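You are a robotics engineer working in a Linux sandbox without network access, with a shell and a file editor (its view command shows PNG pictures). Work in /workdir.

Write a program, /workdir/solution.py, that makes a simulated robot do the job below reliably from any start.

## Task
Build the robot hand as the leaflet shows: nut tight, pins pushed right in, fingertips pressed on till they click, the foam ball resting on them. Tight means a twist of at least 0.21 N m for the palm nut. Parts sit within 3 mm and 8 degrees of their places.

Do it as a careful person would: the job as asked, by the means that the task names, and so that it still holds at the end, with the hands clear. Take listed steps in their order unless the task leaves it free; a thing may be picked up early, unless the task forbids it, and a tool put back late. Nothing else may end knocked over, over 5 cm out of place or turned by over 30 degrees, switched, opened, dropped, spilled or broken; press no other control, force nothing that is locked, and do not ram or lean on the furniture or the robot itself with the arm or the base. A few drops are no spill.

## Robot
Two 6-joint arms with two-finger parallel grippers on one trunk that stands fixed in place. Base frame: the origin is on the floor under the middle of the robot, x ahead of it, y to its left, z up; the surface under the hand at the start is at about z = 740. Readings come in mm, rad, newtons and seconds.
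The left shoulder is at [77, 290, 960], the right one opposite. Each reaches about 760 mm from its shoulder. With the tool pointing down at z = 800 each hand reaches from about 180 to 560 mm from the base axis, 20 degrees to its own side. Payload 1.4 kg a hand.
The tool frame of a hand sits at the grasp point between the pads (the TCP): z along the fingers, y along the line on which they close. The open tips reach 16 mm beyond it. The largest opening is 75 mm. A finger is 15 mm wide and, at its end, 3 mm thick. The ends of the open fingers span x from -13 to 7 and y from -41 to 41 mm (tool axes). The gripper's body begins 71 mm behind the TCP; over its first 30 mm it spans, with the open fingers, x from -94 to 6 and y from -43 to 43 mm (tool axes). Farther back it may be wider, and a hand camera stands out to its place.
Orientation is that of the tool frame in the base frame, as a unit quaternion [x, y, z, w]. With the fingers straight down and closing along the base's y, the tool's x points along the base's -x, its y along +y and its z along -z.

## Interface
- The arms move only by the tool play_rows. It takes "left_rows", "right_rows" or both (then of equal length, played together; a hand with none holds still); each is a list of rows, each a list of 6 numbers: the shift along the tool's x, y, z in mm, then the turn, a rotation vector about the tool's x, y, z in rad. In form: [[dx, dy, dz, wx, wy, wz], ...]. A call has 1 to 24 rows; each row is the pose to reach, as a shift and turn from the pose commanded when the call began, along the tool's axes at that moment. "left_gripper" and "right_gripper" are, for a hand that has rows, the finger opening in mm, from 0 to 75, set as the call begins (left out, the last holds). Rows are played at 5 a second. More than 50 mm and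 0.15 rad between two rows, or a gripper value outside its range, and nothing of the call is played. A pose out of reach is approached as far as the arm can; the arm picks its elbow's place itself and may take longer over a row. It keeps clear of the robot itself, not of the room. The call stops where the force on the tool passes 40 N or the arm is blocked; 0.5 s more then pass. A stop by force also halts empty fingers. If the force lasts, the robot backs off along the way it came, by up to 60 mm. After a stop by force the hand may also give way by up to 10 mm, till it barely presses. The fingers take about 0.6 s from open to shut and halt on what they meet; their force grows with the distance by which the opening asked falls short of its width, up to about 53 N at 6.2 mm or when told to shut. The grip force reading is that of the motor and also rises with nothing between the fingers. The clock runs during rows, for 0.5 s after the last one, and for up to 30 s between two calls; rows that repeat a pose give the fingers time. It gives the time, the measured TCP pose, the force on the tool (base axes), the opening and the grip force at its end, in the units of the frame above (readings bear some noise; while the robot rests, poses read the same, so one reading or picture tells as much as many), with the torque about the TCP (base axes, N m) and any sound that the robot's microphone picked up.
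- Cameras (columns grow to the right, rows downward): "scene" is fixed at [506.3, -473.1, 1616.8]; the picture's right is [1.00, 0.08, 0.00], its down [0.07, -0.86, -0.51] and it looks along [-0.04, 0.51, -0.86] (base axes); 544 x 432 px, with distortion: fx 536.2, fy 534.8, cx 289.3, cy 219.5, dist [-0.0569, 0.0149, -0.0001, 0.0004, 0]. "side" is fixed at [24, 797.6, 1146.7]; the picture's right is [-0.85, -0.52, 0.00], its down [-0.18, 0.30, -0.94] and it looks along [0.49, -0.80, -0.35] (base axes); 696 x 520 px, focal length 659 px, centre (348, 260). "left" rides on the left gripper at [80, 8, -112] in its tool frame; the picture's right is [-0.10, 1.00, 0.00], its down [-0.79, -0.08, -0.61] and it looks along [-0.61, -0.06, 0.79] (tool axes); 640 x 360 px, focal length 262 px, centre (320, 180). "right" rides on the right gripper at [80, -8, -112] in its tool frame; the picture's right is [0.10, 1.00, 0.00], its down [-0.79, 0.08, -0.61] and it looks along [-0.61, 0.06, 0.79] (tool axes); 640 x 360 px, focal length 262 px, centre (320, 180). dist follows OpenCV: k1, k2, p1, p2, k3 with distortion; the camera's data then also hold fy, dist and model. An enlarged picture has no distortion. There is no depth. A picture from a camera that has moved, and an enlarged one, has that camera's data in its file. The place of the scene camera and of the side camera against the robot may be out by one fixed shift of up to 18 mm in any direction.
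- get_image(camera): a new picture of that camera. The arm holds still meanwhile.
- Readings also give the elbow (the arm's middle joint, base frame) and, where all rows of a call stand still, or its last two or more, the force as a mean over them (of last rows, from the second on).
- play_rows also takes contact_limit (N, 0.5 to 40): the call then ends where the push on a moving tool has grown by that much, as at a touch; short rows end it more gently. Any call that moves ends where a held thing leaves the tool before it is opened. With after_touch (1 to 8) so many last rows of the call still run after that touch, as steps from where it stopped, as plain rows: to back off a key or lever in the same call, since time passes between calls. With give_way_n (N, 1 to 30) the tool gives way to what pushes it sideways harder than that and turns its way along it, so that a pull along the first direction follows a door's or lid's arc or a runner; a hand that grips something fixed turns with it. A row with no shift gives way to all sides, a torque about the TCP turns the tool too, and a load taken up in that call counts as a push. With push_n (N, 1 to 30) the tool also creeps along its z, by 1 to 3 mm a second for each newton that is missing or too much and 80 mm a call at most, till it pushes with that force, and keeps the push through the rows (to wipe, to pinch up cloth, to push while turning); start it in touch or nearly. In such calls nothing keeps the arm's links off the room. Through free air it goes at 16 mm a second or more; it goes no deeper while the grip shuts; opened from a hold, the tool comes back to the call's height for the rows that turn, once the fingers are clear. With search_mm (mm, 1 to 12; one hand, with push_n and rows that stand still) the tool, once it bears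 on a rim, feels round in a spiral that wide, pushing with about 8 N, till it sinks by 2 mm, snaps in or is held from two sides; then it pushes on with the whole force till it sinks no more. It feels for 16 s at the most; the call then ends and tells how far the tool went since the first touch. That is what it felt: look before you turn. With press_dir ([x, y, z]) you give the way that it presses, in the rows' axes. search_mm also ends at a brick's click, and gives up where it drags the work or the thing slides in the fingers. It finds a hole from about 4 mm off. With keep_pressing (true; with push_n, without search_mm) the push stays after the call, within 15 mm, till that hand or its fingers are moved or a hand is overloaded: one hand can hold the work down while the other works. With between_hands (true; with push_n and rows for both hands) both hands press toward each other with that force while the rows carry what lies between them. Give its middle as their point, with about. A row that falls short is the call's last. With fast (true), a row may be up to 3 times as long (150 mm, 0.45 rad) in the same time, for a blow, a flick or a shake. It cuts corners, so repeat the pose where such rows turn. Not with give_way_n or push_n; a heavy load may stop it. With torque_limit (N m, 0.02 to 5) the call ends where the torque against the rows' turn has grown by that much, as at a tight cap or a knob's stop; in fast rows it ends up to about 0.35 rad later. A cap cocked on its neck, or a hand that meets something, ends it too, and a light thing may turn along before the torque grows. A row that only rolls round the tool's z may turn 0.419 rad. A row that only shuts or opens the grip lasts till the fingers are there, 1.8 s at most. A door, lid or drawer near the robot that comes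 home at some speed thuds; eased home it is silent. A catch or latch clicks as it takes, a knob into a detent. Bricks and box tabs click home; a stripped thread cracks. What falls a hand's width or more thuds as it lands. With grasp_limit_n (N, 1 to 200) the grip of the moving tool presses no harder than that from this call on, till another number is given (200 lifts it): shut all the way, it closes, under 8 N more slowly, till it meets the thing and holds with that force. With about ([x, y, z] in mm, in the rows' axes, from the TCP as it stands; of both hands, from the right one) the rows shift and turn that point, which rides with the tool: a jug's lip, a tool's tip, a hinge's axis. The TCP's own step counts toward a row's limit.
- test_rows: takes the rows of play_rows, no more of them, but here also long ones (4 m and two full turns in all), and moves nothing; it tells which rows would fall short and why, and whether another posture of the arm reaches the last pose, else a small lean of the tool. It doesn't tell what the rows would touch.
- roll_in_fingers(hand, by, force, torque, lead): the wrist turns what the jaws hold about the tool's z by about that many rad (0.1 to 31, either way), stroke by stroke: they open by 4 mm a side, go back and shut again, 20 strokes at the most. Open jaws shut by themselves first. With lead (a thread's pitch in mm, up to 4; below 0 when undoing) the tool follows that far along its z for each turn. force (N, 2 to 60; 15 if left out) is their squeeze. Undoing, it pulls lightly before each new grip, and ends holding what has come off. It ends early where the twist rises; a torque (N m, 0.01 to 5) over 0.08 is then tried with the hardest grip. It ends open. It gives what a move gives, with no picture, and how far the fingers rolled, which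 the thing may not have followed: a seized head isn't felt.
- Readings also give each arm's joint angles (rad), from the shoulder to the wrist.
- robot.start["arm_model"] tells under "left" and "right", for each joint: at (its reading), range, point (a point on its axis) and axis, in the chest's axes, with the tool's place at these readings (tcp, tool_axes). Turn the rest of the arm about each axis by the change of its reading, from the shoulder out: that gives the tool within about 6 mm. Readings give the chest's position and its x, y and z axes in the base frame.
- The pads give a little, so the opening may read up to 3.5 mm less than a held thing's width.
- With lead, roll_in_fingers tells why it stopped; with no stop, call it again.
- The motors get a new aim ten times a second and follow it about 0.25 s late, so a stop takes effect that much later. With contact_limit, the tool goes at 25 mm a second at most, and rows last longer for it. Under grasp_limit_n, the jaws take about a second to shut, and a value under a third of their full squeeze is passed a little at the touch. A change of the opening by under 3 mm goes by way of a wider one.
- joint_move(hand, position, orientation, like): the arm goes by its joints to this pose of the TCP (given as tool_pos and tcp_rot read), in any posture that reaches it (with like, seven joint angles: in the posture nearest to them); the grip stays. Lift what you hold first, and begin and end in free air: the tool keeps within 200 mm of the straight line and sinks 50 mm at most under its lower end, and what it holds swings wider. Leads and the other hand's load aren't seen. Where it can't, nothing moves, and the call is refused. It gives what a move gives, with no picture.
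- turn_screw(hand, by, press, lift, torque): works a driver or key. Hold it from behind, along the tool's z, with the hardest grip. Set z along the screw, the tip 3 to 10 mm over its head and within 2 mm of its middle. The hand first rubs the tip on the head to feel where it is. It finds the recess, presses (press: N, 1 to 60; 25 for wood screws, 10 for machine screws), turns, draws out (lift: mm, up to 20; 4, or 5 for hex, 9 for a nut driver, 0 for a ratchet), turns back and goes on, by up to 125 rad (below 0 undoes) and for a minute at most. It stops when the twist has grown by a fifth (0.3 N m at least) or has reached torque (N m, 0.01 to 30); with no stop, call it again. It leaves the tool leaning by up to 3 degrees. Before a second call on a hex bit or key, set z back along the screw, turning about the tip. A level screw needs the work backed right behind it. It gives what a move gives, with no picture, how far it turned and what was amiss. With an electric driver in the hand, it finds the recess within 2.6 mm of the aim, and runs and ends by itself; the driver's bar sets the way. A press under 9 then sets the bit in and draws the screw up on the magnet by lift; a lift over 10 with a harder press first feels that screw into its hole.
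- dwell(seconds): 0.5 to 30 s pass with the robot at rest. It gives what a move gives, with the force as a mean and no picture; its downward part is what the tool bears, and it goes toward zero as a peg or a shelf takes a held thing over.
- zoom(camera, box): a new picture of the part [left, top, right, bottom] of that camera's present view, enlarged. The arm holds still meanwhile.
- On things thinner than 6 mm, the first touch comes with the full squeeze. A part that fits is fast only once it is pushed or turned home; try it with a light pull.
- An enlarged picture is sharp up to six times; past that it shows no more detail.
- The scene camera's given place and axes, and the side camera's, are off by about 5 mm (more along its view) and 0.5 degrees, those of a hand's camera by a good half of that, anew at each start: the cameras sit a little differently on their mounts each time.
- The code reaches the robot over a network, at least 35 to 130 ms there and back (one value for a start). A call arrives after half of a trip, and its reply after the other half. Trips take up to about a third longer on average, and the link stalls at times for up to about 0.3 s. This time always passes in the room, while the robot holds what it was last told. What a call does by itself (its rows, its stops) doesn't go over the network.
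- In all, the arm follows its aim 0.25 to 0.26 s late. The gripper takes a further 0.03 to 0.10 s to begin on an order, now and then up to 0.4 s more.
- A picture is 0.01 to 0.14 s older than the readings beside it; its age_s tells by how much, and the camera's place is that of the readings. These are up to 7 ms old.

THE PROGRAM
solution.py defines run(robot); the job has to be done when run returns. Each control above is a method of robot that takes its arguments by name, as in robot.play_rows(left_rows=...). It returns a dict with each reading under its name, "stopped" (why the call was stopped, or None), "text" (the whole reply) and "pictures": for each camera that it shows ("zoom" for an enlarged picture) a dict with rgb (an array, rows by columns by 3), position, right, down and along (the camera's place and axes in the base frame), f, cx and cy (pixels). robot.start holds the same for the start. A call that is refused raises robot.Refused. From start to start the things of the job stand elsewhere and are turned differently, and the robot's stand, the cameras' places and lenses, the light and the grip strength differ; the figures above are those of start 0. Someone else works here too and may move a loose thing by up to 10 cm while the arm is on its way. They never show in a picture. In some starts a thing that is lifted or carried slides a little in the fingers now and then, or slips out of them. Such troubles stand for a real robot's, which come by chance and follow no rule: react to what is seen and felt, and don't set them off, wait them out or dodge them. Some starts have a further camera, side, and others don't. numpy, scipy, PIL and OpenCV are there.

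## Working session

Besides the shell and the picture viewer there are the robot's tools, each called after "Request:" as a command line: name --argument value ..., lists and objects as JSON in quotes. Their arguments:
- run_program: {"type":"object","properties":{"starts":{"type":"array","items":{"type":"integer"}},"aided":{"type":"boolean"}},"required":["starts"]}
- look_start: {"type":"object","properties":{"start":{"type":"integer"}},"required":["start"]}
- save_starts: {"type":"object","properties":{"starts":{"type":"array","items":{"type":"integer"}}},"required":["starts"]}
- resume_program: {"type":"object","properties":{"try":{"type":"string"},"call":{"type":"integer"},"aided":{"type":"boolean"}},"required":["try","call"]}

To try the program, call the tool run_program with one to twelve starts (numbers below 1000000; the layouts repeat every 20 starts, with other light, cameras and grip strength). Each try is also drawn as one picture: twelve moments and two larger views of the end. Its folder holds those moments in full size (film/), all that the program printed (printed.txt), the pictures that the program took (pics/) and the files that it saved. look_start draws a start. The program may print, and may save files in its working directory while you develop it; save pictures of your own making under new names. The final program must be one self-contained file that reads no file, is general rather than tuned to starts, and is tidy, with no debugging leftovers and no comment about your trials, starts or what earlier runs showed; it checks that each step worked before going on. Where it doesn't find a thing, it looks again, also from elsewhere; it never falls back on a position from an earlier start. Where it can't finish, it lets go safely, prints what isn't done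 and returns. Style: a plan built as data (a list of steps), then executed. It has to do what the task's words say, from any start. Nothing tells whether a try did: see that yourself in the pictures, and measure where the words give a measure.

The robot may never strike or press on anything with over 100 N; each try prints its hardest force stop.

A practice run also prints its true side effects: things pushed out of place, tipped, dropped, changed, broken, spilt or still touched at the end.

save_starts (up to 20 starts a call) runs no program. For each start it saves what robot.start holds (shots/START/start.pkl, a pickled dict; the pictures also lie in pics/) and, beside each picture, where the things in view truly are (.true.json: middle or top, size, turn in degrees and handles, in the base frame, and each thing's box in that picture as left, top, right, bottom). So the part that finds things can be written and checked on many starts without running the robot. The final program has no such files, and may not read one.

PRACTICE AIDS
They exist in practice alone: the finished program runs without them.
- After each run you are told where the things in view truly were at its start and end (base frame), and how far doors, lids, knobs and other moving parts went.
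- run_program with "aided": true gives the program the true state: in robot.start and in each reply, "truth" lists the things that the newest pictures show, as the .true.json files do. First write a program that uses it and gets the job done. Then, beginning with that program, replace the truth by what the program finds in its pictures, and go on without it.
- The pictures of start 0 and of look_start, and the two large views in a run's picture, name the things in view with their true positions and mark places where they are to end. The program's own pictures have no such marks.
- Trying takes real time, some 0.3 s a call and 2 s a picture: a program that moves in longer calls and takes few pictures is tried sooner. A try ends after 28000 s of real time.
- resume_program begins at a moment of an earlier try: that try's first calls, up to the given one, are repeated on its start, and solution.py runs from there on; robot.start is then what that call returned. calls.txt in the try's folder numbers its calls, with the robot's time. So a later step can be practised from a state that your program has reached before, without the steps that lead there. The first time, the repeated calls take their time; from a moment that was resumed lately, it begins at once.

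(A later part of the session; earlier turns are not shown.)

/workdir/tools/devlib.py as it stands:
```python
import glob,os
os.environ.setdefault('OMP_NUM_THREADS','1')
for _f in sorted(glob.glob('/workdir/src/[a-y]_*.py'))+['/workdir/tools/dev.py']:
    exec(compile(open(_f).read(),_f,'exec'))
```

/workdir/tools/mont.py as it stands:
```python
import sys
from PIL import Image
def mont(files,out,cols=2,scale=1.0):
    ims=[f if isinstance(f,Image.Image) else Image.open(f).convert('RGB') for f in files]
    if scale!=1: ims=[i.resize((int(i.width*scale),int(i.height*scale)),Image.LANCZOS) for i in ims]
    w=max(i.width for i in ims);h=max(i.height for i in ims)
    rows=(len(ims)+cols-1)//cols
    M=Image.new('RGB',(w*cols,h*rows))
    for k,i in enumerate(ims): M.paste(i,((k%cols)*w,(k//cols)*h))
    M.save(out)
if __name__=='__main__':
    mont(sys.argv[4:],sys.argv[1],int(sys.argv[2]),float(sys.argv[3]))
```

```bash
cd /workdir; python - <<'E'
import glob,re,numpy as np
from collections import defaultdict,Counter
C=defaultdict(Counter)
for f in sorted(glob.glob('runs/0[34][0345]_*/dev.txt')):
    blocks=re.split(r'=== saved after ',open(f).read())
    for b,nx in zip(blocks,blocks[1:]):
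        m=re.match(r'put the (?:first |second |third )?(.*?) on the',nx)
        if m: C[m[1]][len(re.findall(r'press c\d+ aim \S+ False',b))]+=1
for k,v in C.items(): print(k,dict(v))
E
python tools/mont.py /tmp/m.png 4 0.75 $(for n in 284 286 310 324 326 338 339 340 341 345 354 372 380 397 400 408; do echo runs/046_start221/pics/${n}_zoom.png; done); sed -n 285,385p runs/046_start221/calls.txt | awk '{printf "%s:%s:%s ", $1,$2,substr($4,1,1)}'
```

```text
motor {0: 129}
palm plate {0: 38}
palm nut {0: 35, 2: 2, 1: 1}
finger {0: 113, 1: 1}
pin {0: 92, 1: 13, 2: 1}
fingertip {1: 7, 0: 82, 2: 13}
foam ball {0: 31, 1: 2, 2: 1}
285:441.8:p 286:441.9:z 287:443.2:p 288:443.3:z 289:444.4:p 290:445.3:p 291:447.3:p 292:448.6:p 293:450.1:p 294:452.9:p 295:455.2:p 296:456.0:p 297:457.2:p 298:458.1:p 299:458.2:z 300:458.4:z 301:458.5:z 302:458.6:z 303:465.1:p 304:467.1:p 305:468.0:p 306:468.1:z 307:469.4:p 308:470.2:p 309:471.0:p 310:471.8:p 311:472.6:p 312:473.5:p 313:474.3:p 314:474.4:z 315:475.6:p 316:476.4:p 317:477.2:p 318:478.0:p 319:478.8:p 320:479.6:p 321:480.5:p 322:481.8:p 323:482.6:p 324:483.8:p 325:490.3:p 326:493.7:p 327:494.9:p 328:498.8:p 329:502.2:p 330:503.1:p 331:503.2:z 332:504.5:p 333:505.3:p 334:506.1:p 335:507.0:p 336:507.9:p 337:508.7:p 338:509.5:p 339:509.6:z 340:510.7:p 341:511.5:p 342:512.3:p 343:513.1:p 344:514.0:p 345:514.8:p 346:515.6:p 347:516.8:p 348:517.6:p 349:518.9:p 350:525.5:p 351:528.9:p 352:532.7:p 353:536.1:p 354:536.9:p 355:537.0:z 356:538.5:p 357:539.4:p 358:539.5:z 359:540.5:p 360:541.4:p 361:543.6:p 362:544.4:p 363:545.8:p 364:547.9:p 365:548.7:p 366:548.8:z 367:550.4:p 368:552.0:p 369:553.2:p 370:554.2:p 371:555.9:p 372:557.7:p 373:558.9:p 374:559.8:p 375:559.9:z 376:563.6:p 377:564.4:p 378:564.5:z 379:567.7:p 380:568.5:p 381:568.6:z 382:573.0:p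 383:573.8:p 384:573.9:z 385:577.1:p 
```

View /tmp/m.png

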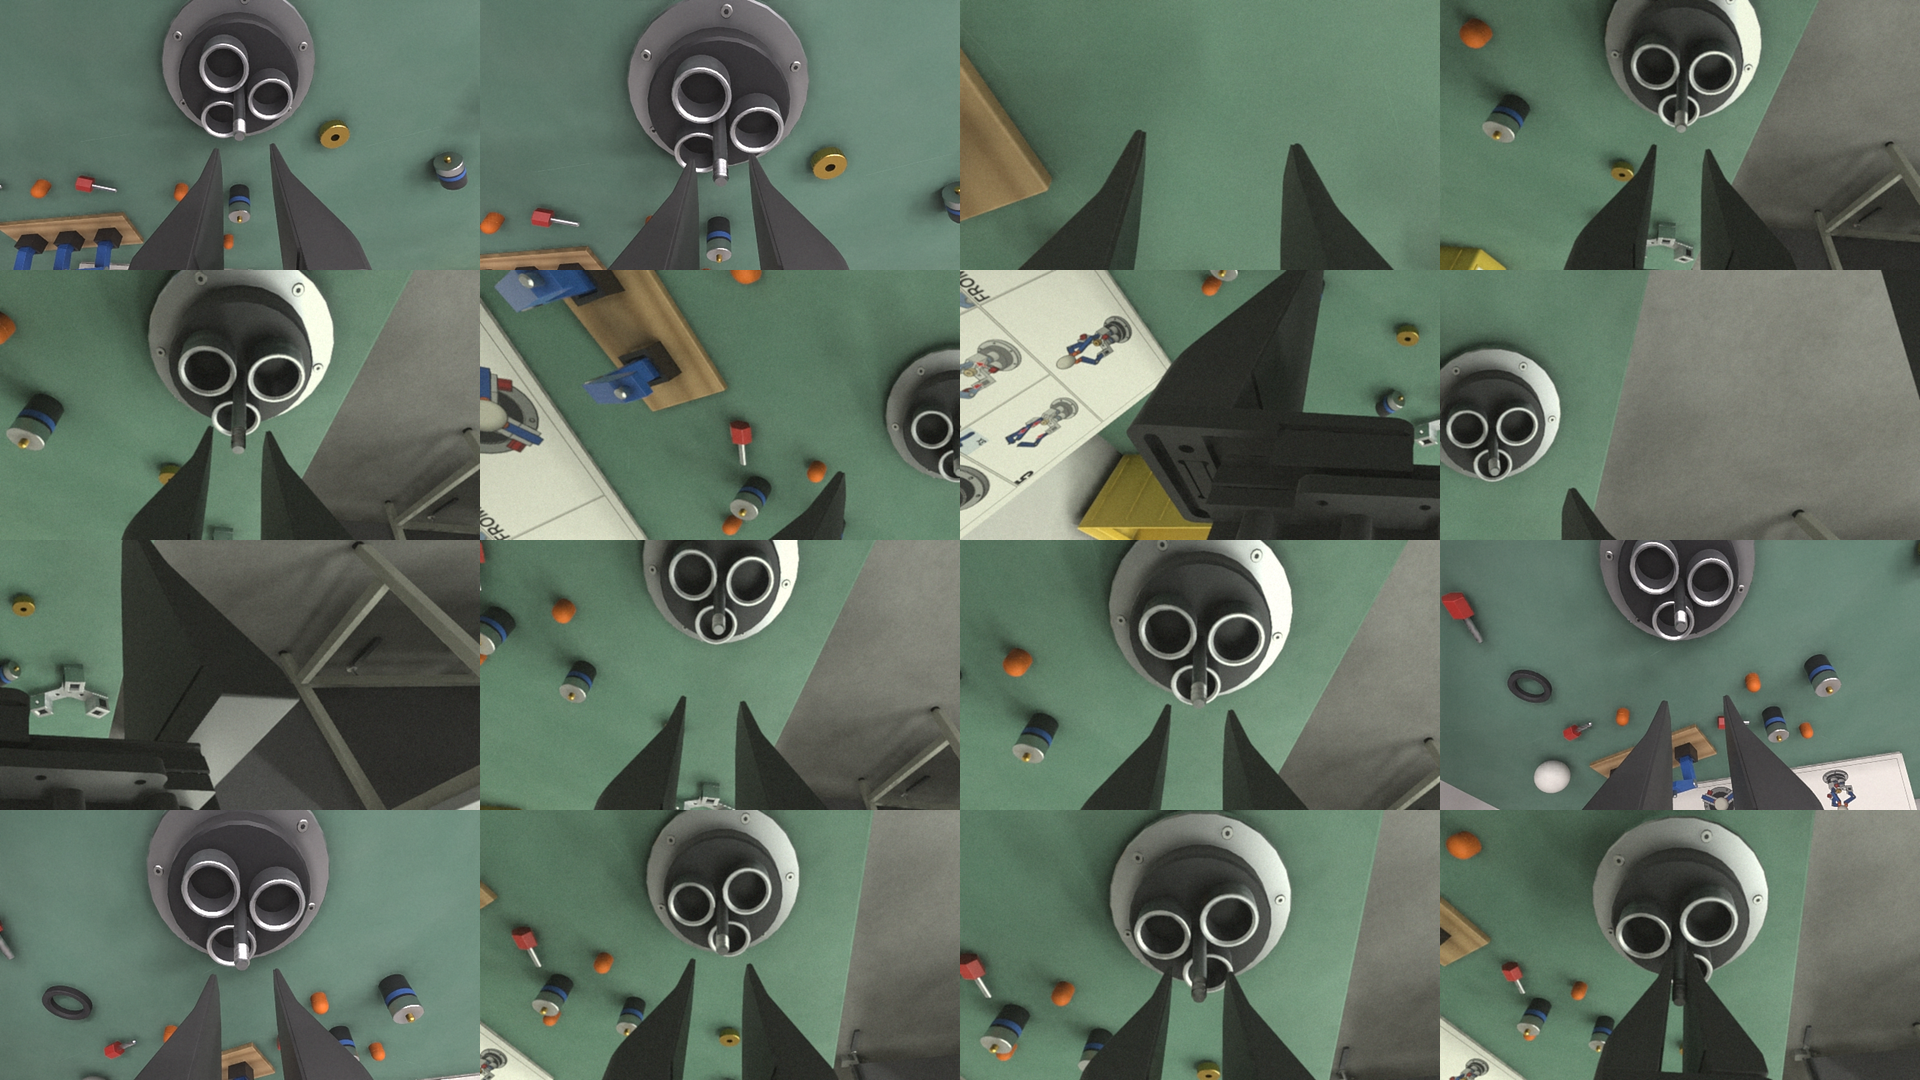

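```bash
cd /workdir; for f in $(grep -l "left the tool" runs/*/dev.txt); do grep -E "^  pick|call .*left the tool" $f | grep -B1 "left the tool" | cut -c1-70 | tr '\n' ' '; echo $f; done; cat tools/trail.py | cut -c1-200; python tools/mont.py /tmp/m.png 8 0.37 $(ls runs/046_start222/pics | grep png | sort -n | sed -n 32,63p | sed 's#^#runs/046_start222/pics/#'); grep -h "left the tool" runs/03[59]*/printed.txt | cut -c1-80
```

```text
  pick pin l lean 0 open 38 cost 0.00 w=17.0 at [396.7 110.7]    call 730 play_rows stopped in row 13 (left hand): the held thing le runs/019_start0/dev.txt
  pick motor l lean 11 open 46 cost 0.02 w=26.2 at [382.2 522.6]    call 226 play_rows stopped in row 3 (left hand): the held thing lef --   pick pin r lean 0 open 38 cost 0.06 w=17.0 at [ 350.4 -268.4]    call 620 play_rows stopped in row 10 (right hand): the held thing l runs/022_start33/dev.txt
  pick motor l lean 0 open 46 cost 0.00 w=24.8 at [400.2 451.8]    call 141 play_rows stopped in row 9 (left hand): the held thing lef runs/022_start34/dev.txt
  pick palm nut l lean 0 open 48 cost 0.05 w=26.1 at [442.9 563.3]    call 334 play_rows stopped in row 14 (left hand): the held thing le runs/022_start39/dev.txt
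  pick motor l lean -0 open 46 cost 0.00 w=26.4 at [431.9 254. ]    call 192 play_rows stopped in row 3 (left hand): the held thing lef --   pick palm plate l lean 0 open 48 cost 0.01 w=27.7 at [327.8 403.7]    call 325 play_rows stopped in row 10 (left hand): the held thing le runs/024_start47/dev.txt
  pick palm nut l lean 22 open 48 cost 0.07 w=26.9 at [601.  198.2]    call 427 play_rows stopped in row 13 (left hand): the held thing le runs/025_start41/dev.txt
  pick palm plate l lean -0 open 48 cost 0.00 w=27.5 at [379.9 205.1]    call 317 play_rows stopped in row 3 (left hand): the held thing lef runs/025_start45/dev.txt
  pick pin r lean -22 open 38 cost 0.20 w=17.2 at [255.9 -66.4]    call 587 play_rows stopped in row 8 (right hand): the held thing le runs/025_start47/dev.txt
  pick motor l lean -0 open 46 cost 0.00 w=24.9 at [495.9 203.4]    call 221 play_rows stopped in row 8 (left hand): the held thing lef runs/028_start51/dev.txt
  pick motor l lean -1 open 46 cost 0.06 w=26.5 at [529.6 137. ]    call 189 play_rows stopped in row 3 (left hand): the held thing lef runs/028_start56/dev.txt
  pick motor l lean -0 open 46 cost 0.00 w=24.8 at [366.7 421.9]    call 236 play_rows stopped in row 8 (left hand): the held thing lef runs/029_start55/dev.txt
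  pick palm plate l lean -0 open 48 cost 0.00 w=0.0 at [380.5 205. ]    call 354 play_rows stopped in row 2 (left hand): the held thing lef runs/029_start65/dev.txt
  pick palm nut l lean -1 open 48 cost 0.00 w=26.5 at [333.5 407.2]    call 282 play_rows stopped in row 10 (left hand): the held thing le runs/029_start66/dev.txt
  pick wrist base l lean 8 open 28 cost 0.01 w=7.5 at [481.6 109.7]    call 83 play_rows stopped in row 8 (left hand): the held thing left runs/034_start86/dev.txt
  pick motor l lean -0 open 46 cost 0.00 w=25.0 at [416.8 233.7]    call 79 play_rows stopped in row 8 (left hand): the held thing left --   pick pin l lean -0 open 38 cost 0.01 w=17.1 at [374.6 119.1]    call 734 play_rows stopped in row 17 (left hand): the held thing le --   pick fingertip l lean -0 open 36 cost 0.00 w=14.6 at [273.5  22.3]    call 860 play_rows stopped in row 7 (left hand): the held thing lef runs/034_start87/dev.txt
  pick palm nut l lean 1 open 48 cost 0.00 w=26.5 at [429.2 428.5]    call 376 play_rows stopped in row 10 (left hand): the held thing le runs/043_start140/dev.txt
  pick pin l lean -11 open 38 cost 0.37 w=17.2 at [ 400.8 -126.9]    call 836 play_rows stopped in row 7 (left hand): the held thing lef runs/043_start142/dev.txt
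  pick pin r lean 1 open 38 cost 0.01 w=17.1 at [ 359.6 -124.6]    call 669 play_rows stopped in row 17 (right hand): the held thing l runs/043_start143/dev.txt
  pick motor l lean 22 open 46 cost 0.09 w=25.0 at [603.1 393.9]    call 230 play_rows stopped in row 11 (left hand): the held thing le runs/043_start144/dev.txt
  pick motor l lean 22 open 46 cost 0.07 w=24.8 at [587.9 304.1]    call 237 play_rows stopped in row 11 (left hand): the held thing le runs/043_start147/dev.txt
  pick motor l lean 0 open 46 cost 0.00 w=24.9 at [335.2 514.6]    call 293 play_rows stopped in row 4 (right hand): the held thing le --   pick fingertip l lean 22 open 36 cost 0.08 w=14.8 at [ 416.6 -115.4]    call 973 play_rows stopped in row 17 (left hand): the held thing le runs/045_start152/dev.txt
  pick fingertip r lean 22 open 36 cost 0.07 w=0.6 at [505.3   2.9]    call 861 play_rows stopped in row 1 (right hand): the held thing le --   pick fingertip l lean -0 open 36 cost 0.00 w=14.6 at [265.7 -54.2]    call 947 play_rows stopped in row 7 (left hand): the held thing lef runs/045_start155/dev.txt
import sys; sys.path.insert(0,'/workdir/tools')
from devlib import *
np.set_printoptions(precision=3)
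def replies(run):
    f=open(f'runs/{run}/replies.pkl','rb'); start=pickle.load(f); out=[]
    while True:
        try: n,k,r=pickle.load(f); r.pop('pictures',0); out.append((n,k,r))
        except Exception: break
    return start,out
def trails(run):
    start,reps=replies(run); rows=[]
    ch={s:Chain(start['arm_model'][s],np.array(start['chest position'])) for s in ('left','right')}
    rp=lambda r,s:pose(Rotation.from_quat(r[f'{s}_tcp_rot']).as_matrix(),r[f'{s}_tool_pos'])
    sent={s:rp(start,s) for s in ch}; halted={s:0 for s in ch}
    for i,(n,k,r) in enumerate(reps):
        for s in ch:
            if f'{s}_rows' in k:
                sent[s]=sent[s]@from_row(np.array(k[f'{s}_rows'][-1]))
                if r['stopped']: halted[s]+=1; sent[s]=rp(r,s)
                d=ch[s].inverse(sent[s])-ch[s].inverse(rp(r,s))
                rows.append((i+1,s,halted[s],k.get(f'{s}_gripper'),d,len(k[f'{s}_rows']),ch[s].inverse(rp(r,s))))
    return ch,rows,reps
if __name__=='__main__':
    for run in sys.argv[1:]:
        ch,rows,reps=trails(run)
        for s in ch:
            D=np.array([rows[j-1][4] for j in range(1,len(rows)) if rows[j][1]==s and rows[j][3]==0 and not rows[j][2]])
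            if len(D): print(run,s[0],len(D),'min',D.min(0),'max',D.max(0))
    print(ch['left'].low,ch['left'].high)
put the first motor on the wrist base: the left arm stopped in row 1 (left hand)
put the palm plate on the wrist base: the left arm stopped in row 12 (left hand)
put the second finger on the palm plate: the left arm stopped in row 3 (left han
put the third motor on the wrist base: the left arm stopped in row 4 (left hand)
put the palm plate on the wrist base: the left arm stopped in row 8 (left hand):
put the second pin on the palm plate: the right arm stopped in row 12 (right han
put the palm plate on the wrist base: the left arm stopped in row 15 (left hand)
put the first pin on the palm plate: the left arm stopped in row 10 (left hand):
```

View /tmp/m.png

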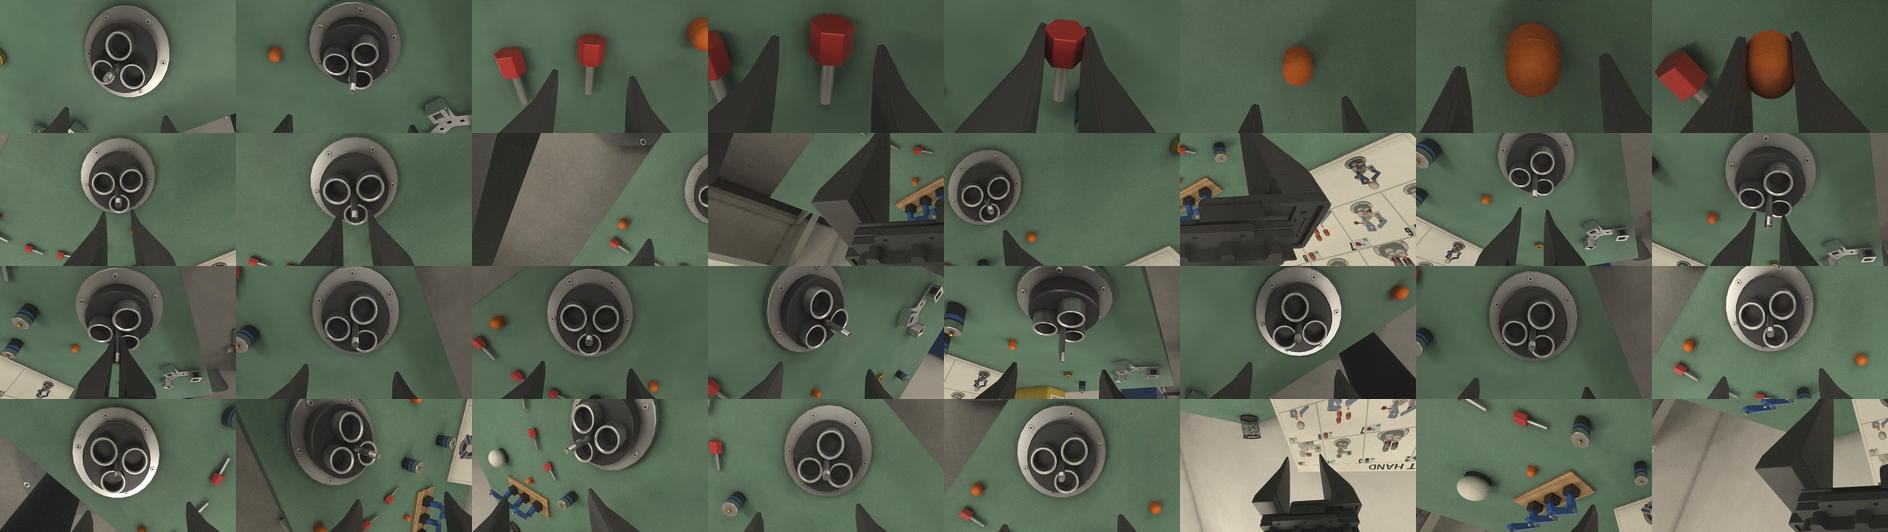

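```bash
cd /workdir && ls && wc -l src/*.py && diff <(cat src/[a-y]_*.py) solution.py && echo same
```

```text
kin.pkl
pics
runs
shots
solution.py
src
start0
tools
v
   165 src/a_geometry.py
   143 src/b_shapes.py
   227 src/c_parts.py
   233 src/d_fit.py
   214 src/e_arm.py
    73 src/f_find.py
   182 src/g_reach.py
   169 src/h_bench.py
   565 src/i_work.py
   312 src/j_plan.py
  2283 total
same
```

```bash
cd /workdir && cat src/i_work.py
```

```text
# ---------------------------------------------------------------- getting about and looking

LOOKS = ((0, 0, 0), (0, 85, 0), (30, 50, 25), (40, 0, 0), (30, -50, -25), (0, -85, 0), (-25, 0, 0))
LOOKOUTS = ((330, 100), (330, 400), (550, 400), (550, 100))
PARKED = 80


def folded(arm, degrees):
    """The tool's pose with the arm drawn in and swung to its own side."""
    swung = standing(*arm.chain.foot, np.sign(arm.chain.foot[1]) * degrees * DEG, TABLE + 290)
    return swung @ shift(240) @ turn(-EY * 25 * DEG) @ DOWN


class Scout:
    """Takes the arms through free air, one at a time, and finds things with the cameras."""

    def __init__(self, robot):
        self.robot, self.arms = robot, [Arm(robot, side) for side in ("left", "right")]
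        self.bench, self.out = Bench(self.arms), list(self.arms)
        self.scene = camera_pose(robot.start["pictures"]["scene"])
        for arm, other in permutations(self.arms):
            links = other.chain.links(other.joints(folded(other, PARKED)))
            joints = [carry(links[j], other.chain.points[j]) for j in (1, 2, 3)]
            arm.neighbour = balls(np.linspace(joints[:2], joints[1:], 7).reshape(-1, 3), 56)

    def travel(self, arm, T, opening=None):
        for other in self.arms:
            if other is not arm:
                self.park(other)
        self.out = [arm]
        self.fly(arm, T, opening)

    def fly(self, arm, T, opening=None):
        """Takes the tool to T. Empty jaws narrow first, where nothing is between them, or widen on arrival."""
        change, cloud = 0 if opening is None or arm.held else opening - arm.width, self.bench.cloud(arm.held)
        if change < -1:
            free = [room(arm, gripper(width), arm.goal, cloud) for width in np.linspace(arm.width, opening, 6)]
            if min(free) < min(free[0], 7):
                self.fly(arm, folded(arm, PARKED))
            arm.set_jaws(opening)
        shape = gripper(arm.width)
        if arm.held:
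            shape.add(arm.held.kind.shape, arm.grip.T)
        arm.sweep(route(arm, T, shape, cloud))
        if change > 1:
            arm.set_jaws(opening)
        if arm.held:
            arm.held.T = arm.T @ arm.grip.T

    def park(self, arm):
        if arm in self.out:
            self.fly(arm, folded(arm, PARKED))
            self.out.remove(arm)

    def viewpoint(self, arm, centre, distance, pitch=0, roll=0, lean=0):
        """A pose from which the hand's camera sees a point past the jaws, leaning more if it is far."""
        cloud, sight = self.bench.cloud(arm.held), unit((0, -0.34, 1))
        for more in range(14):
            T = turn(EZ * heading(centre[:2] - arm.chain.foot)) @ turn(-EY * (pitch + 4 * more) * DEG)
            T = T @ turn(EX * lean * DEG) @ DOWN @ turn(EZ * roll * DEG)
            T = shift(*centre) @ T @ shift(*-carry(arm.camera, sight * (distance + 8 * more)))
            if arm.slack(T) > 0.03 and room(arm, gripper(75), T, cloud) >= FAR:
                return T
        return None

    def overview(self):
        """The scene camera's view, with the arms out of its way."""
        view = View(self.robot.start["pictures"]["scene"], self.scene)
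        for arm in (a for a in self.arms if not a.held):
            self.park(arm)
        for arm in self.arms:
            wrist = view.project(carry(arm.T, arm.chain.wrist))
            if not self.out and np.linalg.norm(np.subtract(*view.on_level([wrist, view.centre], TABLE))) < 600:
                self.travel(arm, folded(arm, -PARKED))
        return View(mosaic(self.robot, "scene", 3), self.scene)

    def glances(self, stations):
        """Wide views from the hands, over each (arm, place) that can be reached."""
        for arm, place in stations:
            T = self.viewpoint(arm, np.r_[place[:2], TABLE], 400 if arm.held else 340)
            if T is not None:
                with suppress(Setback):
                    self.travel(arm, T, 75)
                    arm.calm()
                    view = View(mosaic(self.robot, arm.side, 2), arm.T @ arm.camera)
                    view.colours[shadow(view, jaws(arm.width), arm.T, 2)] = KNOWN
                    yield view

    def search(self, found, near=None):
        """Looks near a place, then from the scene camera, then from all round, till found(view) holds."""
        close = [(arm, near) for arm in self.out if near is not None]
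        around = [(arm, (x, y * np.sign(arm.chain.foot[1]))) for arm in [a for a in self.arms if a.held] or self.arms
                  for x, y in LOOKOUTS]
        return any(map(found, self.glances(close))) or found(self.overview()) or any(map(found, self.glances(around)))

    def muster(self, kinds, near=None):
        """Makes sure that the places of all parts of these kinds are known."""
        if any(map(self.bench.missing, kinds)) and not self.search(lambda v: self.bench.discover(v, kinds, True), near):
            raise Setback("not to be found: " + ", ".join(k.name for k in kinds if self.bench.missing(k)))

    def calibrate(self, arm):
        """Learns an arm's errors by looking at the wrist base from several sides."""
        base = self.bench.base
        arm.earlier, arm.sightings = arm.sightings or arm.earlier, []
        for distance, look in product((230, 300), LOOKS):
            known = len(arm.sightings + arm.earlier)
            T = self.viewpoint(arm, base.centre, distance + 50 * (known < 2), *look)
            if T is None or distance > 230 and len(arm.sightings) > 5:
                continue
            with suppress(Setback):
                self.travel(arm, T, 75)
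                reach = (60, 40, 25)[min(known, 2)]
                view = arm.look(base.centre, 60 + reach)
                eye = view.T[:3, 3]
                for seen in slide(view, BASE.shape, [base.T], reach=reach, grain=2):
                    T = shift(*eye) @ swing(base.centre - eye, carry(seen, BASE.middle) - eye) @ shift(*-eye) @ base.T
                    fit = Fit(T, doubt(T, T, 15, 6))
                    fit = self.bench.measure(arm, view, [base], fit, 10, spun(T, T[:3, 3], T[:3, 2], (0, 4, -4, 8, -8)))
                    for _ in range(2):
                        fit = self.bench.measure(arm, view, [base], Fit(fit.T, doubt(T, T, 15, 6)))
                    if fit.score > GOOD:
                        arm.learn(base.T @ inv(fit.T) @ arm.T)
        if len(arm.sightings) < 3:
            arm.sightings = []
            raise Astray(f"the {arm.side} hand does not see the wrist base", base)

    def locate(self, arm, reach):
        """Measures what is built, from where the hand is, and gives the view."""
        bench, (centre, radius) = self.bench, self.bench.extent()
        view = arm.look(centre, radius + reach)
        level = standing(*centre[:2], heading(bench.base.T[:3, 0]))
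        prior = Fit(level, doubt(level, shift(*centre), (reach / 2, reach / 2, 2), (0.5, 0.5, reach / 3)))
        guesses = spun(level, centre, EZ, np.linspace(-reach / 2, reach / 2, 5))
        fit = bench.measure(arm, view, bench.body, prior, reach, guesses)
        if fit.length > 20 and fit.score < GOOD - 0.05:
            if reach < 20:
                return self.locate(arm, 20)
            raise Astray("the hand that is being built is not where it was", bench.base)
        bench.move(bench.base, fit.T)
        return view

    def sight(self, arm, part, known=None):
        """Measures a loose part where it rests, afresh or adding to an earlier fit."""
        level = shift(*part.centre)
        view = arm.look(part.centre, part.kind.radius + (6 if known else 22))
        if known:
            fit = self.bench.measure(arm, view, [part], Fit(part.T, known.doubt + doubt(part.T, level, 0.5, 0.3)), 4)
        else:
            prior = Fit(part.T, doubt(part.T, level, (15, 15, 3), (1, 1, 10)))
            fit = self.bench.measure(arm, view, [part], prior, 22, spun(part.T, part.centre, EZ, (0, 5, -5)))
        if fit.score < GOOD:
            if known:
                return self.sight(arm, part)
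            raise Astray(f"the {part.kind.name} is not where it was", part)
        part.T = fit.T
        if not known and (part.kind is NUT or part.kind.waist and part.rolls):
            T = fit.T @ shift(z=2 * part.kind.waist) @ DOWN
            other = self.bench.measure(arm, view, [part], Fit(T, doubt(T, level, 2, 1)))
            if other.score ** 2 * other.length > fit.score ** 2 * fit.length:
                part.T = other.T
                raise Setback(f"the {part.kind.name} lies the other way round")
        return fit

    def inspect(self, arm, part, home):
        """Looks from where it shows best how far a part that was built in stands from home."""
        bench, kind = self.bench, part.kind
        centre, radius = bench.extent()

        def telling(T):
            view = View(arm.lens, T @ arm.camera)
            screens = [*bench.screens(view, part.centre, kind.radius, part), Shape().add(jaws(75), T)]
            return np.sum(Trace(view, kind.shape, home, screens).slopes(home)[:, 2] ** 2)

        poses = [self.viewpoint(arm, centre, 140 + 1.3 * radius, *look) for look in LOOKS]
        for T in sorted((T for T in poses if T is not None), key=telling)[:-4:-1]:
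            self.travel(arm, T, 75)
            seat, part.built = inv(bench.base.T) @ home, False
            try:
                view = self.locate(arm, 20)
            finally:
                part.T = home = bench.base.T @ seat
                part.built = True
            starts = [home @ shift(z=height) for height in np.arange(0, kind.depth + 3, 2)]
            fits = [bench.measure(arm, view, [part], Fit(T, doubt(T, T, (0.5, 0.5, 1.5), 2))) for T in starts]
            fit = max(fits, key=lambda f: f.score)
            if fit.score > GOOD:
                part.T = fit.T
                return (inv(home) @ fit.T)[2, 3]
        return np.inf


# ---------------------------------------------------------------- handling parts

GENTLE = 7.0
LIFTING_REACH = 560.0
THREAD, PITCH, TIGHT = 8.0, 1.25, 0.31


def nearest_like(kind, T, near):
    """Of the poses of a part that look like T, the one that is turned least from near."""
    spin = heading((inv(T) @ near)[:3, 0])
    return T @ turn(EZ * (spin if kind.fold >= 6 else spin - wrap(spin, 2 * np.pi / kind.fold)))


class Handler(Scout):
    """Picks parts up, puts them down and puts them in their seats."""

    def __init__(self, robot):
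        super().__init__(robot)
        self.way, self.shunned = None, []

    def ways(self, options):
        """Each (arm, grasp); those that went wrong in this step are liked less."""
        found = []
        for arm, grasp in product(self.arms, options):
            dislike = sum(0.6 if g.tool is grasp.tool else 0.2 for a, g in self.shunned if a is arm)
            found.append((arm, replace(grasp, cost=grasp.cost + dislike)))
        return found

    def source(self, part, options=None, cloud=None):
        cloud = self.bench.cloud(part) if cloud is None else cloud
        return Site(self.ways(options or part.rest.grasps), part.T @ part.kind.turns, EZ * part.kind.hover, cloud)

    def nearest_foot(self, part):
        return min((arm.chain.foot for arm in self.arms), key=lambda foot: np.linalg.norm(foot - part.centre[:2]))

    def ways_out(self, part):
        """Directions that bring a part nearer or to where it can be grasped; along or square to one that can roll."""
        foot, cloud, taken = self.nearest_foot(part), self.bench.cloud(part), []
        places = self.bench.free_places(part.kind.radius + 22, cloud)
        reach, apart, move = cdist([foot, self.bench.base.T[:2, 3], part.centre[:2]], places)
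        places = places[(np.abs(reach - 450) < 150) & (apart > 150) & (np.abs(move - 170) < 130)]
        far = np.linalg.norm(foot - part.centre[:2]) > 620
        for way in sorted(([foot] if far else places) - part.centre[:2], key=np.linalg.norm):
            angle = heading(way) - part.rolls * wrap(heading(way) - heading(part.T[:3, 2]), np.pi / 2)
            if all(np.cos(angle - other) < 0.8 for other in taken):
                if far or self.source(replace(part, T=shift(*way) @ part.T), cloud=cloud).choice():
                    taken.append(angle)
                    yield turn(EZ * angle)[:3, 0]

    def poke(self, part, cloud):
        """The holds of the shut jaws' tip on top of a part, before and after it is dragged."""
        skin = carry(part.T, part.kind.skin)
        top = skin[skin[:, 2] > np.percentile(skin[:, 2], 80) - 1]
        pokes = [replace(poke, cost=poke.cost + 3 * (part.rolls and abs(poke.tool[1, 2]) > 0.1)) for poke in POKES]
        for way in self.ways_out(part):
            spot = top[np.argsort(np.linalg.norm(top - top.mean(0) + 9 * way - 6 * EZ, axis=1))[:6]].mean(0)
            place = inv(part.T) @ shift(*spot) @ turn(EZ * heading(way))
            ways = self.ways([replace(poke, tool=place @ poke.tool) for poke in pokes])
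            holds = transfer(*(Site(ways, shift(*way * far) @ part.T[None], 40 * EZ, cloud) for far in (0, 70)))[1:]
            if holds[0]:
                return holds
        return None, None

    def drag(self, part, hold, end):
        """Drags a part under the jaws' tip. A tall one tips, so the tip eases off early and lets it lie down."""
        arm, way = hold.arm, unit((end.T - hold.T)[:3, 3])
        self.reach_for(part, replace(hold, opening=0))
        arm.glide(arm.goal, rows=6, load=wrench(-EZ * 4))
        arm.glide(shift(*way * (15 if part.centre[2] > TABLE + 20 else 45)) @ arm.goal, 3)
        arm.glide(shift(*way * 25) @ arm.goal, 3, load=wrench(EZ))
        arm.retreat = shift(z=40) @ arm.goal
        raise Astray(f"the {part.kind.name} had to be dragged within reach", part)

    def unblock(self, part):
        """Makes room for a grasp on a part: puts a neighbour aside or, failing that, drags the part itself."""
        loose = [p for p in self.bench.parts if not p.built and p.rest is not UPRIGHT and gap(p.T, part.T)[0] < 250]
        for dragging, other in product((False, True), sorted(loose, key=lambda p: gap(p.T, part.T)[0])):
            cloud = self.bench.cloud(part, other)
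            holds = self.poke(part, cloud) if dragging and part in loose else [self.source(part, cloud=cloud).choice()]
            if holds[0] and other is part:
                return self.drag(part, *holds)
            if holds[0] and self.source(other).choice():
                hulls = [carry(h.T @ h.grasp.tool, gripper(h.opening).skin(12)) for h in holds]
                return self.put_aside(other, reserved=[balls(np.vstack(hulls), 2)])
        raise Setback(f"no hand gets at the {part.kind.name}")

    def stops(self, part, rest, cloud):
        """Poses in which a part could be put down, nearby and all over, each with its like poses."""
        kind, places = part.kind, self.bench.free_places(part.kind.radius + 22, cloud)
        places = places[cdist(places, [arm.chain.foot for arm in self.arms]).min(1) < 660]
< truncated lines 284-285 >
...= np.vstack([places[nearest[:40]], places[::len(places) // 100 + 1]])
        if not len(places):
            raise Setback(f"no room to put the {kind.name} down")
        return np.array([T @ kind.turns for place in places for T in kind.resting(rest, place, 30 * DEG)])

    def reach_for(self, part, hold):
        """Brings the open jaws round a part, measuring it on the way down."""
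        arm, grasp = self.way = hold.arm, hold.grasp
        tool, fit = inv(part.T) @ hold.T @ grasp.tool, None
        self.travel(arm, shift(z=hold.hover) @ part.T @ tool, hold.opening)
        arm.retreat, arm.clear = arm.goal, hold.opening
        for height in (18, 0):
            if part.built and part.kind is not BASE:
                self.locate(arm, 6)
            else:
                fit = self.sight(arm, part, fit)
            arm.settle(shift(z=height) @ part.T @ tool, 3 if height else 1.2)
        arm.retreat = shift(z=hold.hover) @ arm.goal
        return tool

    def seize(self, part, hold):
        """Shuts the jaws on a part, at first gently lest it shoot away; gives the tool's pose in the part's frame."""
        arm, part.T = hold.arm, hold.T
        tool = self.reach_for(part, hold)
        if gap(arm.T, arm.goal)[0] > 6:
            raise Setback(f"the jaws do not get round the {part.kind.name}")
        for squeeze in (GENTLE, part.kind.squeeze):
            arm.set_jaws(0, squeeze)
        if abs(arm.width + 1 - hold.grasp.width) > 3.5:
            raise Setback(f"the jaws missed the {part.kind.name}")
        return tool

    def lanes(self, base):
        """The ways to slide the wrist base in: the cost, the hold, the poses on the way and the parts in the way."""
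        loose = [p for p in self.bench.parts if not p.built]
        for arm, swerve in product(self.arms, np.radians((0, 20, -20, 40, -40))):
            inward = np.r_[arm.chain.foot - base.centre[:2], 0]
            move = carry(turn(EZ * swerve), inward - (LIFTING_REACH - 40) * unit(inward)) / np.cos(swerve)
            poses = np.array([shift(*move * share) @ base.T for share in np.linspace(0, 1, 5)])
            apart = {p: cdist(poses[:, :2, 3], carry(p.T, p.kind.skin)[:, :2]).min(1) for p in loose}
            blockers = [p for p in loose if apart[p].min() < min(apart[p][0], 100 if p.rest is UPRIGHT else 75)]
            if not any(p.rest is UPRIGHT for p in blockers):
                ways, cloud = [way for way in self.ways(TOWS) if way[0] is arm], self.bench.cloud(base, *blockers)
                sites = [Site(ways, T[None], EZ * BASE.hover, cloud) for T in poses[::2]]
                cost, way = min((sum(site.cost(way) for site in sites), way) for way in range(len(ways)))
                if np.isfinite(cost):
                    yield cost + 0.01 * np.linalg.norm(move) + 0.5 * len(blockers), sites[0].best(way), poses, blockers

    def tow(self, base, hold, poses, blockers):
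        """Clears a lane and slides the wrist base along it by its post, bearing some of its weight."""
        arm, move = hold.arm, (poses[-1] - poses[0])[:3, 3]
        swept = Shape().add(BASE.shape).add(gripper(hold.opening), hold.grasp.tool).skin(12)
        for part in blockers:
            self.put_aside(part, reserved=[balls(carry(T, swept), 2) for T in poses])
        self.seize(base, hold)
        start, arm.retreat = arm.T, shift(*move) @ arm.retreat
        arm.glide(arm.goal, rows=4, load=wrench(0.35 * BASE.weight * (EZ + unit(move))))
        arm.glide(shift(*move) @ arm.goal, 5)
        base.T = shift(*(arm.T - start)[:2, 3]) @ base.T
        arm.back_off()

    def pick(self, part, hold):
        arm, tool = hold.arm, self.seize(part, hold)
        grip = inv(arm.T) @ part.T
        pinch = carry(grip @ tool, (0, 0, 9))
        grip = shift(pinch[0], 0, pinch[2]) @ swing((grip @ tool)[:3, 1], EY) @ shift(*-pinch) @ grip
        start, weight = arm.T[2, 3], wrench(EZ * part.kind.weight)
        if part.kind is BASE:
            arm.glide(arm.goal, rows=4, load=0.7 * weight)
            arm.load, arm.retreat = weight, None
        else:
            for rise in (16, 12, 8):
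                if arm.T[2, 3] < start + 6:
                    arm.glide(shift(z=rise) @ arm.goal, 6, load=weight)
            if arm.T[2, 3] < start + 6:
                raise Setback(f"the {part.kind.name} does not come up")
        arm.held, arm.origin = part, replace(hold, T=part.T)
        arm.grip = Fit(grip, doubt(grip, shift(z=9), (0.7, 0.4, 0.7), 1))
        arm.back_off()

    def put_down(self, hold):
        arm = hold.arm
        self.travel(arm, shift(z=hold.hover) @ hold.T @ inv(arm.grip.T))
        with suppress(Setback):
            self.check_grip(arm)
        tool, arm.retreat, arm.clear = hold.T @ inv(arm.grip.T), arm.goal, hold.opening
        arm.settle(shift(z=8) @ tool, 2)
        arm.glide(shift(z=-3) @ tool, 2.5, load=NO_LOAD)
        arm.held.T, arm.held = shift(*(arm.T - tool)[:2, 3]) @ hold.T, None
        arm.back_off()

    def spare(self, part, ways, rest, reserved=(), tilts=()):
        """The holds on a part at the places that are free and not reserved. From a tilt it settles by itself."""
        cloud = np.vstack([self.bench.cloud(part), *reserved])
        poses = self.stops(part, rest, cloud).reshape(-1, 4, 4)
        if tilts:
            level = poses[np.abs(poses[:, 2, 1]) < 0.1]
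            poses = (level[:, None] @ spun(EYE, part.kind.middle, EY, tilts)).reshape(-1, 4, 4)
        site = Site(ways, poses, EZ * part.kind.hover, cloud)
        site.efforts += toll(poses, part.T) + 0.06 * np.resize(np.abs(tilts), len(poses))
        return site

    def put_aside(self, part, rest=None, **more):
        spare = partial(self.spare, ways=self.ways(part.rest.grasps), rest=rest or part.rest, **more)
        self.put_down(self.fetch(part, spare))

    def put_back(self, arm):
        """Frees a hand: a finger that stood goes back where it stood, anything else on the table."""
        part = arm.held
        rest = part.kind.rest(arm.origin.T)
        if rest is UPRIGHT:
            self.insert(arm.origin)
            part.T, arm.held = arm.origin.T, None
            return arm.back_off()
        hold = self.spare(part, [(arm, arm.origin.grasp)], rest).choice()
        if not hold:
            raise Setback(f"no way to put the {part.kind.name} down")
        self.put_down(hold)

    def stand_up(self, part):
        """Turns a part that has fallen back into its usual rest, a quarter turn at a time."""
        rests = part.kind.rests
        while part.rest is not rests[0] and rests[0] is not UPRIGHT:
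            self.put_aside(part, rests[rests.index(part.rest) - 1], tilts=(-12, -6, 0, 6, 12))

    def journey(self, part, source, seat):
        """The cost of taking a part to a site, the two holds of the first leg, and whether that is the only one."""
        cost, take, leave = transfer(source, seat)
        if cost > 1.5 and part.rest is not UPRIGHT:
            detour, first, stop = relay(source, seat, self.stops(part, part.rest, source.cloud))
            if detour + DETOUR < cost:
                return detour + DETOUR, first, stop, False
        return cost, take, leave, True

    def fetch(self, part, target):
        """Picks a part up in a grasp that suits target(part), if need be by way of stops on the table."""
        for _ in range(5):
            source = self.source(part)
            if source.choice() is None:
                self.unblock(part)
                continue
            take, leave, direct = self.journey(part, source, target(part))[1:]
            if not take:
                break
            self.pick(part, take)
            if direct:
                return leave
            self.put_down(leave)
        raise Setback(f"no grasp takes the {part.kind.name} to its place")

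    def check_grip(self, arm, far=True):
        """Measures how the part sits between the jaws; it may have slid or turned there."""
        part = arm.held
        view = arm.look(carry(arm.T @ arm.grip.T, part.kind.middle), part.kind.radius + 8)
        part.T = arm.T @ arm.grip.T

        def measured(shifts, turns, *search):
            slip = doubt(arm.grip.T, shift(z=9), (shifts, 0.3, shifts), (0.5, turns, 0.5))
            return self.bench.measure(arm, view, [part], Fit(part.T, arm.grip.doubt + slip), *search)

        best = measured(0.7, 1.5)
        if best.length < 20:
            return
        sight = unit(part.centre - view.T[:3, 3])
        for span, margin in ((4, 1.08), (10, 1.25))[:1 + (far and best.score < GOOD)]:
            turned = spun(part.T, carry(arm.T, 9 * EZ), arm.T[:3, 1], np.linspace(-2.4 * span, 2.4 * span, 7))
            guesses = [shift(*sight * span * k) @ T for k in (0, 0.8, -0.8) for T in turned]
            slid = measured(0.7 * span, 1.3 * span, 2 * span, guesses)
            best = slid if slid.merit > best.merit * margin else best
        if best.score < GOOD - 0.1:
            raise Setback(f"the {part.kind.name} does not sit right in the jaws")
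        part.T, arm.grip = best.T, Fit(inv(arm.T) @ best.T, best.doubt)

    def aim(self, arm, host, seat):
        """Measures the held part and its seat from close by; gives the part's pose at home."""
        self.check_grip(arm)
        part = arm.held
        mouth = carry(host.T @ seat @ shift(z=part.kind.depth / 2), part.kind.middle * (part.kind is not FINGER))
        view = arm.look(mouth, min(part.kind.radius + 25, 50))
        prior = Fit(host.T, doubt(host.T, shift(*mouth), 0.7, 0.3))
        if host.kind is FINGER:
            prior.doubt += doubt(host.T, host.T @ shift(z=14), 0.2, (1, 2, 0.5))
            fit = self.bench.measure(arm, view, [host], prior, 7)
        else:
            fit = self.bench.measure(arm, view, [host, *(p for p in self.bench.body if p is not host)], prior)
        if fit.score < GOOD - 0.05:
            self.locate(arm, 6)
            fit.T = host.T
        return nearest_like(part.kind, fit.T @ seat, part.T)

    def press(self, arm, tool, out, aim, least):
        """Pushes the held part on by one stage, feeling round if it catches; tells whether it got there."""
        goal, across = shift(*out * aim) @ tool, swing(EZ, out)
        arm.glide(goal, 2, load=NO_LOAD)
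        spiral = circle(1, 0, np.arange(20)) * 3.5 * np.sin(np.linspace(0, np.pi, 20))[:, None]
        for push, offsets in product(arm.held.kind.pushes, (np.zeros((2, 3)), spiral)):
            arm.follow([shift(*offset) @ goal for offset in carry(across, offsets)], wrench(-out * push))
            beside, short = np.split((arm.T - tool)[:3, 3] @ across[:3, :3], [2])
            if short < least:
                return np.linalg.norm(beside) < 5
        return False

    def push_home(self, arm, tool, home):
        """The last push. Tells whether the part is seen at home or, if it is a fingertip, heard to snap on."""
        part, out = arm.held, home[:3, 2]
        if part.kind is TIP:
            for push in (6, 9, 12, 15, 18):
                arm.glide(tool, rows=2, load=wrench(-out * push))
                if "snap" in arm.heard or "click" in arm.heard:
                    arm.glide(tool, rows=2, load=wrench(-out * (push + 3)))
                    return True
            return False
        arm.glide(tool, rows=2, load=wrench(-out * part.kind.pushes[-1]))
        self.check_grip(arm, far=False)
        return (inv(home) @ part.T)[2, 3] < part.kind.sinks and angle_between(part.T[:3, 2], out) < 10 * DEG

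    def insert(self, hold, host=None, seat=None):
        """Brings the held part before its seat on a host, or to the hold's own pose, and pushes it in gently."""
        arm, part, home = hold.arm, hold.arm.held, hold.T
        kind = part.kind
        self.travel(arm, home @ shift(z=kind.depth + 30) @ inv(arm.grip.T))
        arm.retreat, arm.clear, arm.heard = arm.goal, hold.opening, ""
        for nudge in np.multiply(kind.nudge, (0, 1, -1, 2, -2)):
            self.check_grip(arm)
            if host:
                self.locate(arm, 6)
                home = nearest_like(kind, host.T @ seat, part.T)
                arm.settle(home @ shift(z=kind.depth + 13) @ inv(arm.grip.T), 1.5, 8)
                home = self.aim(arm, host, seat)
            out = home[:3, 2]
            tool = shift(*nudge * unit(np.cross(arm.T[:3, 1], out))) @ home @ inv(arm.grip.T)
            arm.settle(shift(*out * (kind.depth + 4)) @ tool, 0.8, 4)
            inside = all(self.press(arm, tool, out, *stage) for stage in kind.stages)
            if (inside or gap(arm.T, tool)[0] < kind.sinks) and self.push_home(arm, tool, home):
                break
            arm.glide(shift(*out * (kind.depth + 25)) @ tool, 4, load=arm.burden())
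            caught = (arm.T - tool)[:3, 3] @ out < kind.depth - 1
            if caught:
                break
        else:
            raise Setback(f"the {kind.name} does not go in")
        arm.retreat = tool @ shift(z=-50) if hold.grasp.skew else shift(*out * (kind.depth + 30)) @ tool

    def screw(self, arm, nut, height):
        """Turns the nut down, stroke by stroke, till it takes a twist of TIGHT more than running free."""
        axis, tool = shift(*nut.T[:3, 3]), shift(z=-height) @ arm.goal

        def at(angle, rise):
            return shift(z=rise) @ axis @ turn(EZ * angle) @ inv(axis) @ tool

        def twist():
            return arm.reply[f"{arm.side}_torque"][2]

        def end(way, angle=0.0):
            while arm.slack(at(angle + way, 4)) > 0.08 and room(arm, gripper(36), at(angle + way, 0), cloud) > 12:
                angle += way
            return angle

        cloud, idle = self.bench.cloud(*self.bench.built), []
        first, last = end(8 * DEG), end(-8 * DEG)
        for _ in range(int(1.6 * THREAD / PITCH * 2 * np.pi / max(first - last, 1)) + 2):
            middle = (first + last) / 2
            angle = heading((arm.T @ inv(at(middle, 0)))[:3, 0]) + middle
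            arm.follow([at(a, height + 0.5) for a in np.linspace(angle, first, int(abs(first - angle) / 0.14) + 2)])
            arm.settle(arm.goal, 1.5)
            arm.set_jaws(0)
            stroke = np.linspace(first, last, int((first - last) / 0.14) + 2)
            heights = np.maximum(height - (first - stroke) * PITCH / (2 * np.pi), 0)
            arm.follow([at(a, h) for a, h in zip(stroke, heights)], wrench(-EZ * 2), torque_limit=0.2)
            height, free = heights[-1], np.median(idle or [0.05])
            if arm.reply["stopped"] or twist() > free + 0.1:
                for _ in range(14):
                    before, further = twist(), axis @ turn(-EZ * 3 * DEG) @ inv(axis) @ arm.goal
                    arm.follow([further if arm.slack(further) > 0.02 else arm.goal] * 2)
                    if (before + twist()) / 2 > free + TIGHT:
                        return
            else:
                idle.append(twist())
            arm.follow([arm.T], NO_LOAD)
            arm.set_jaws(36)
        raise Setback("the nut does not get tight")
```

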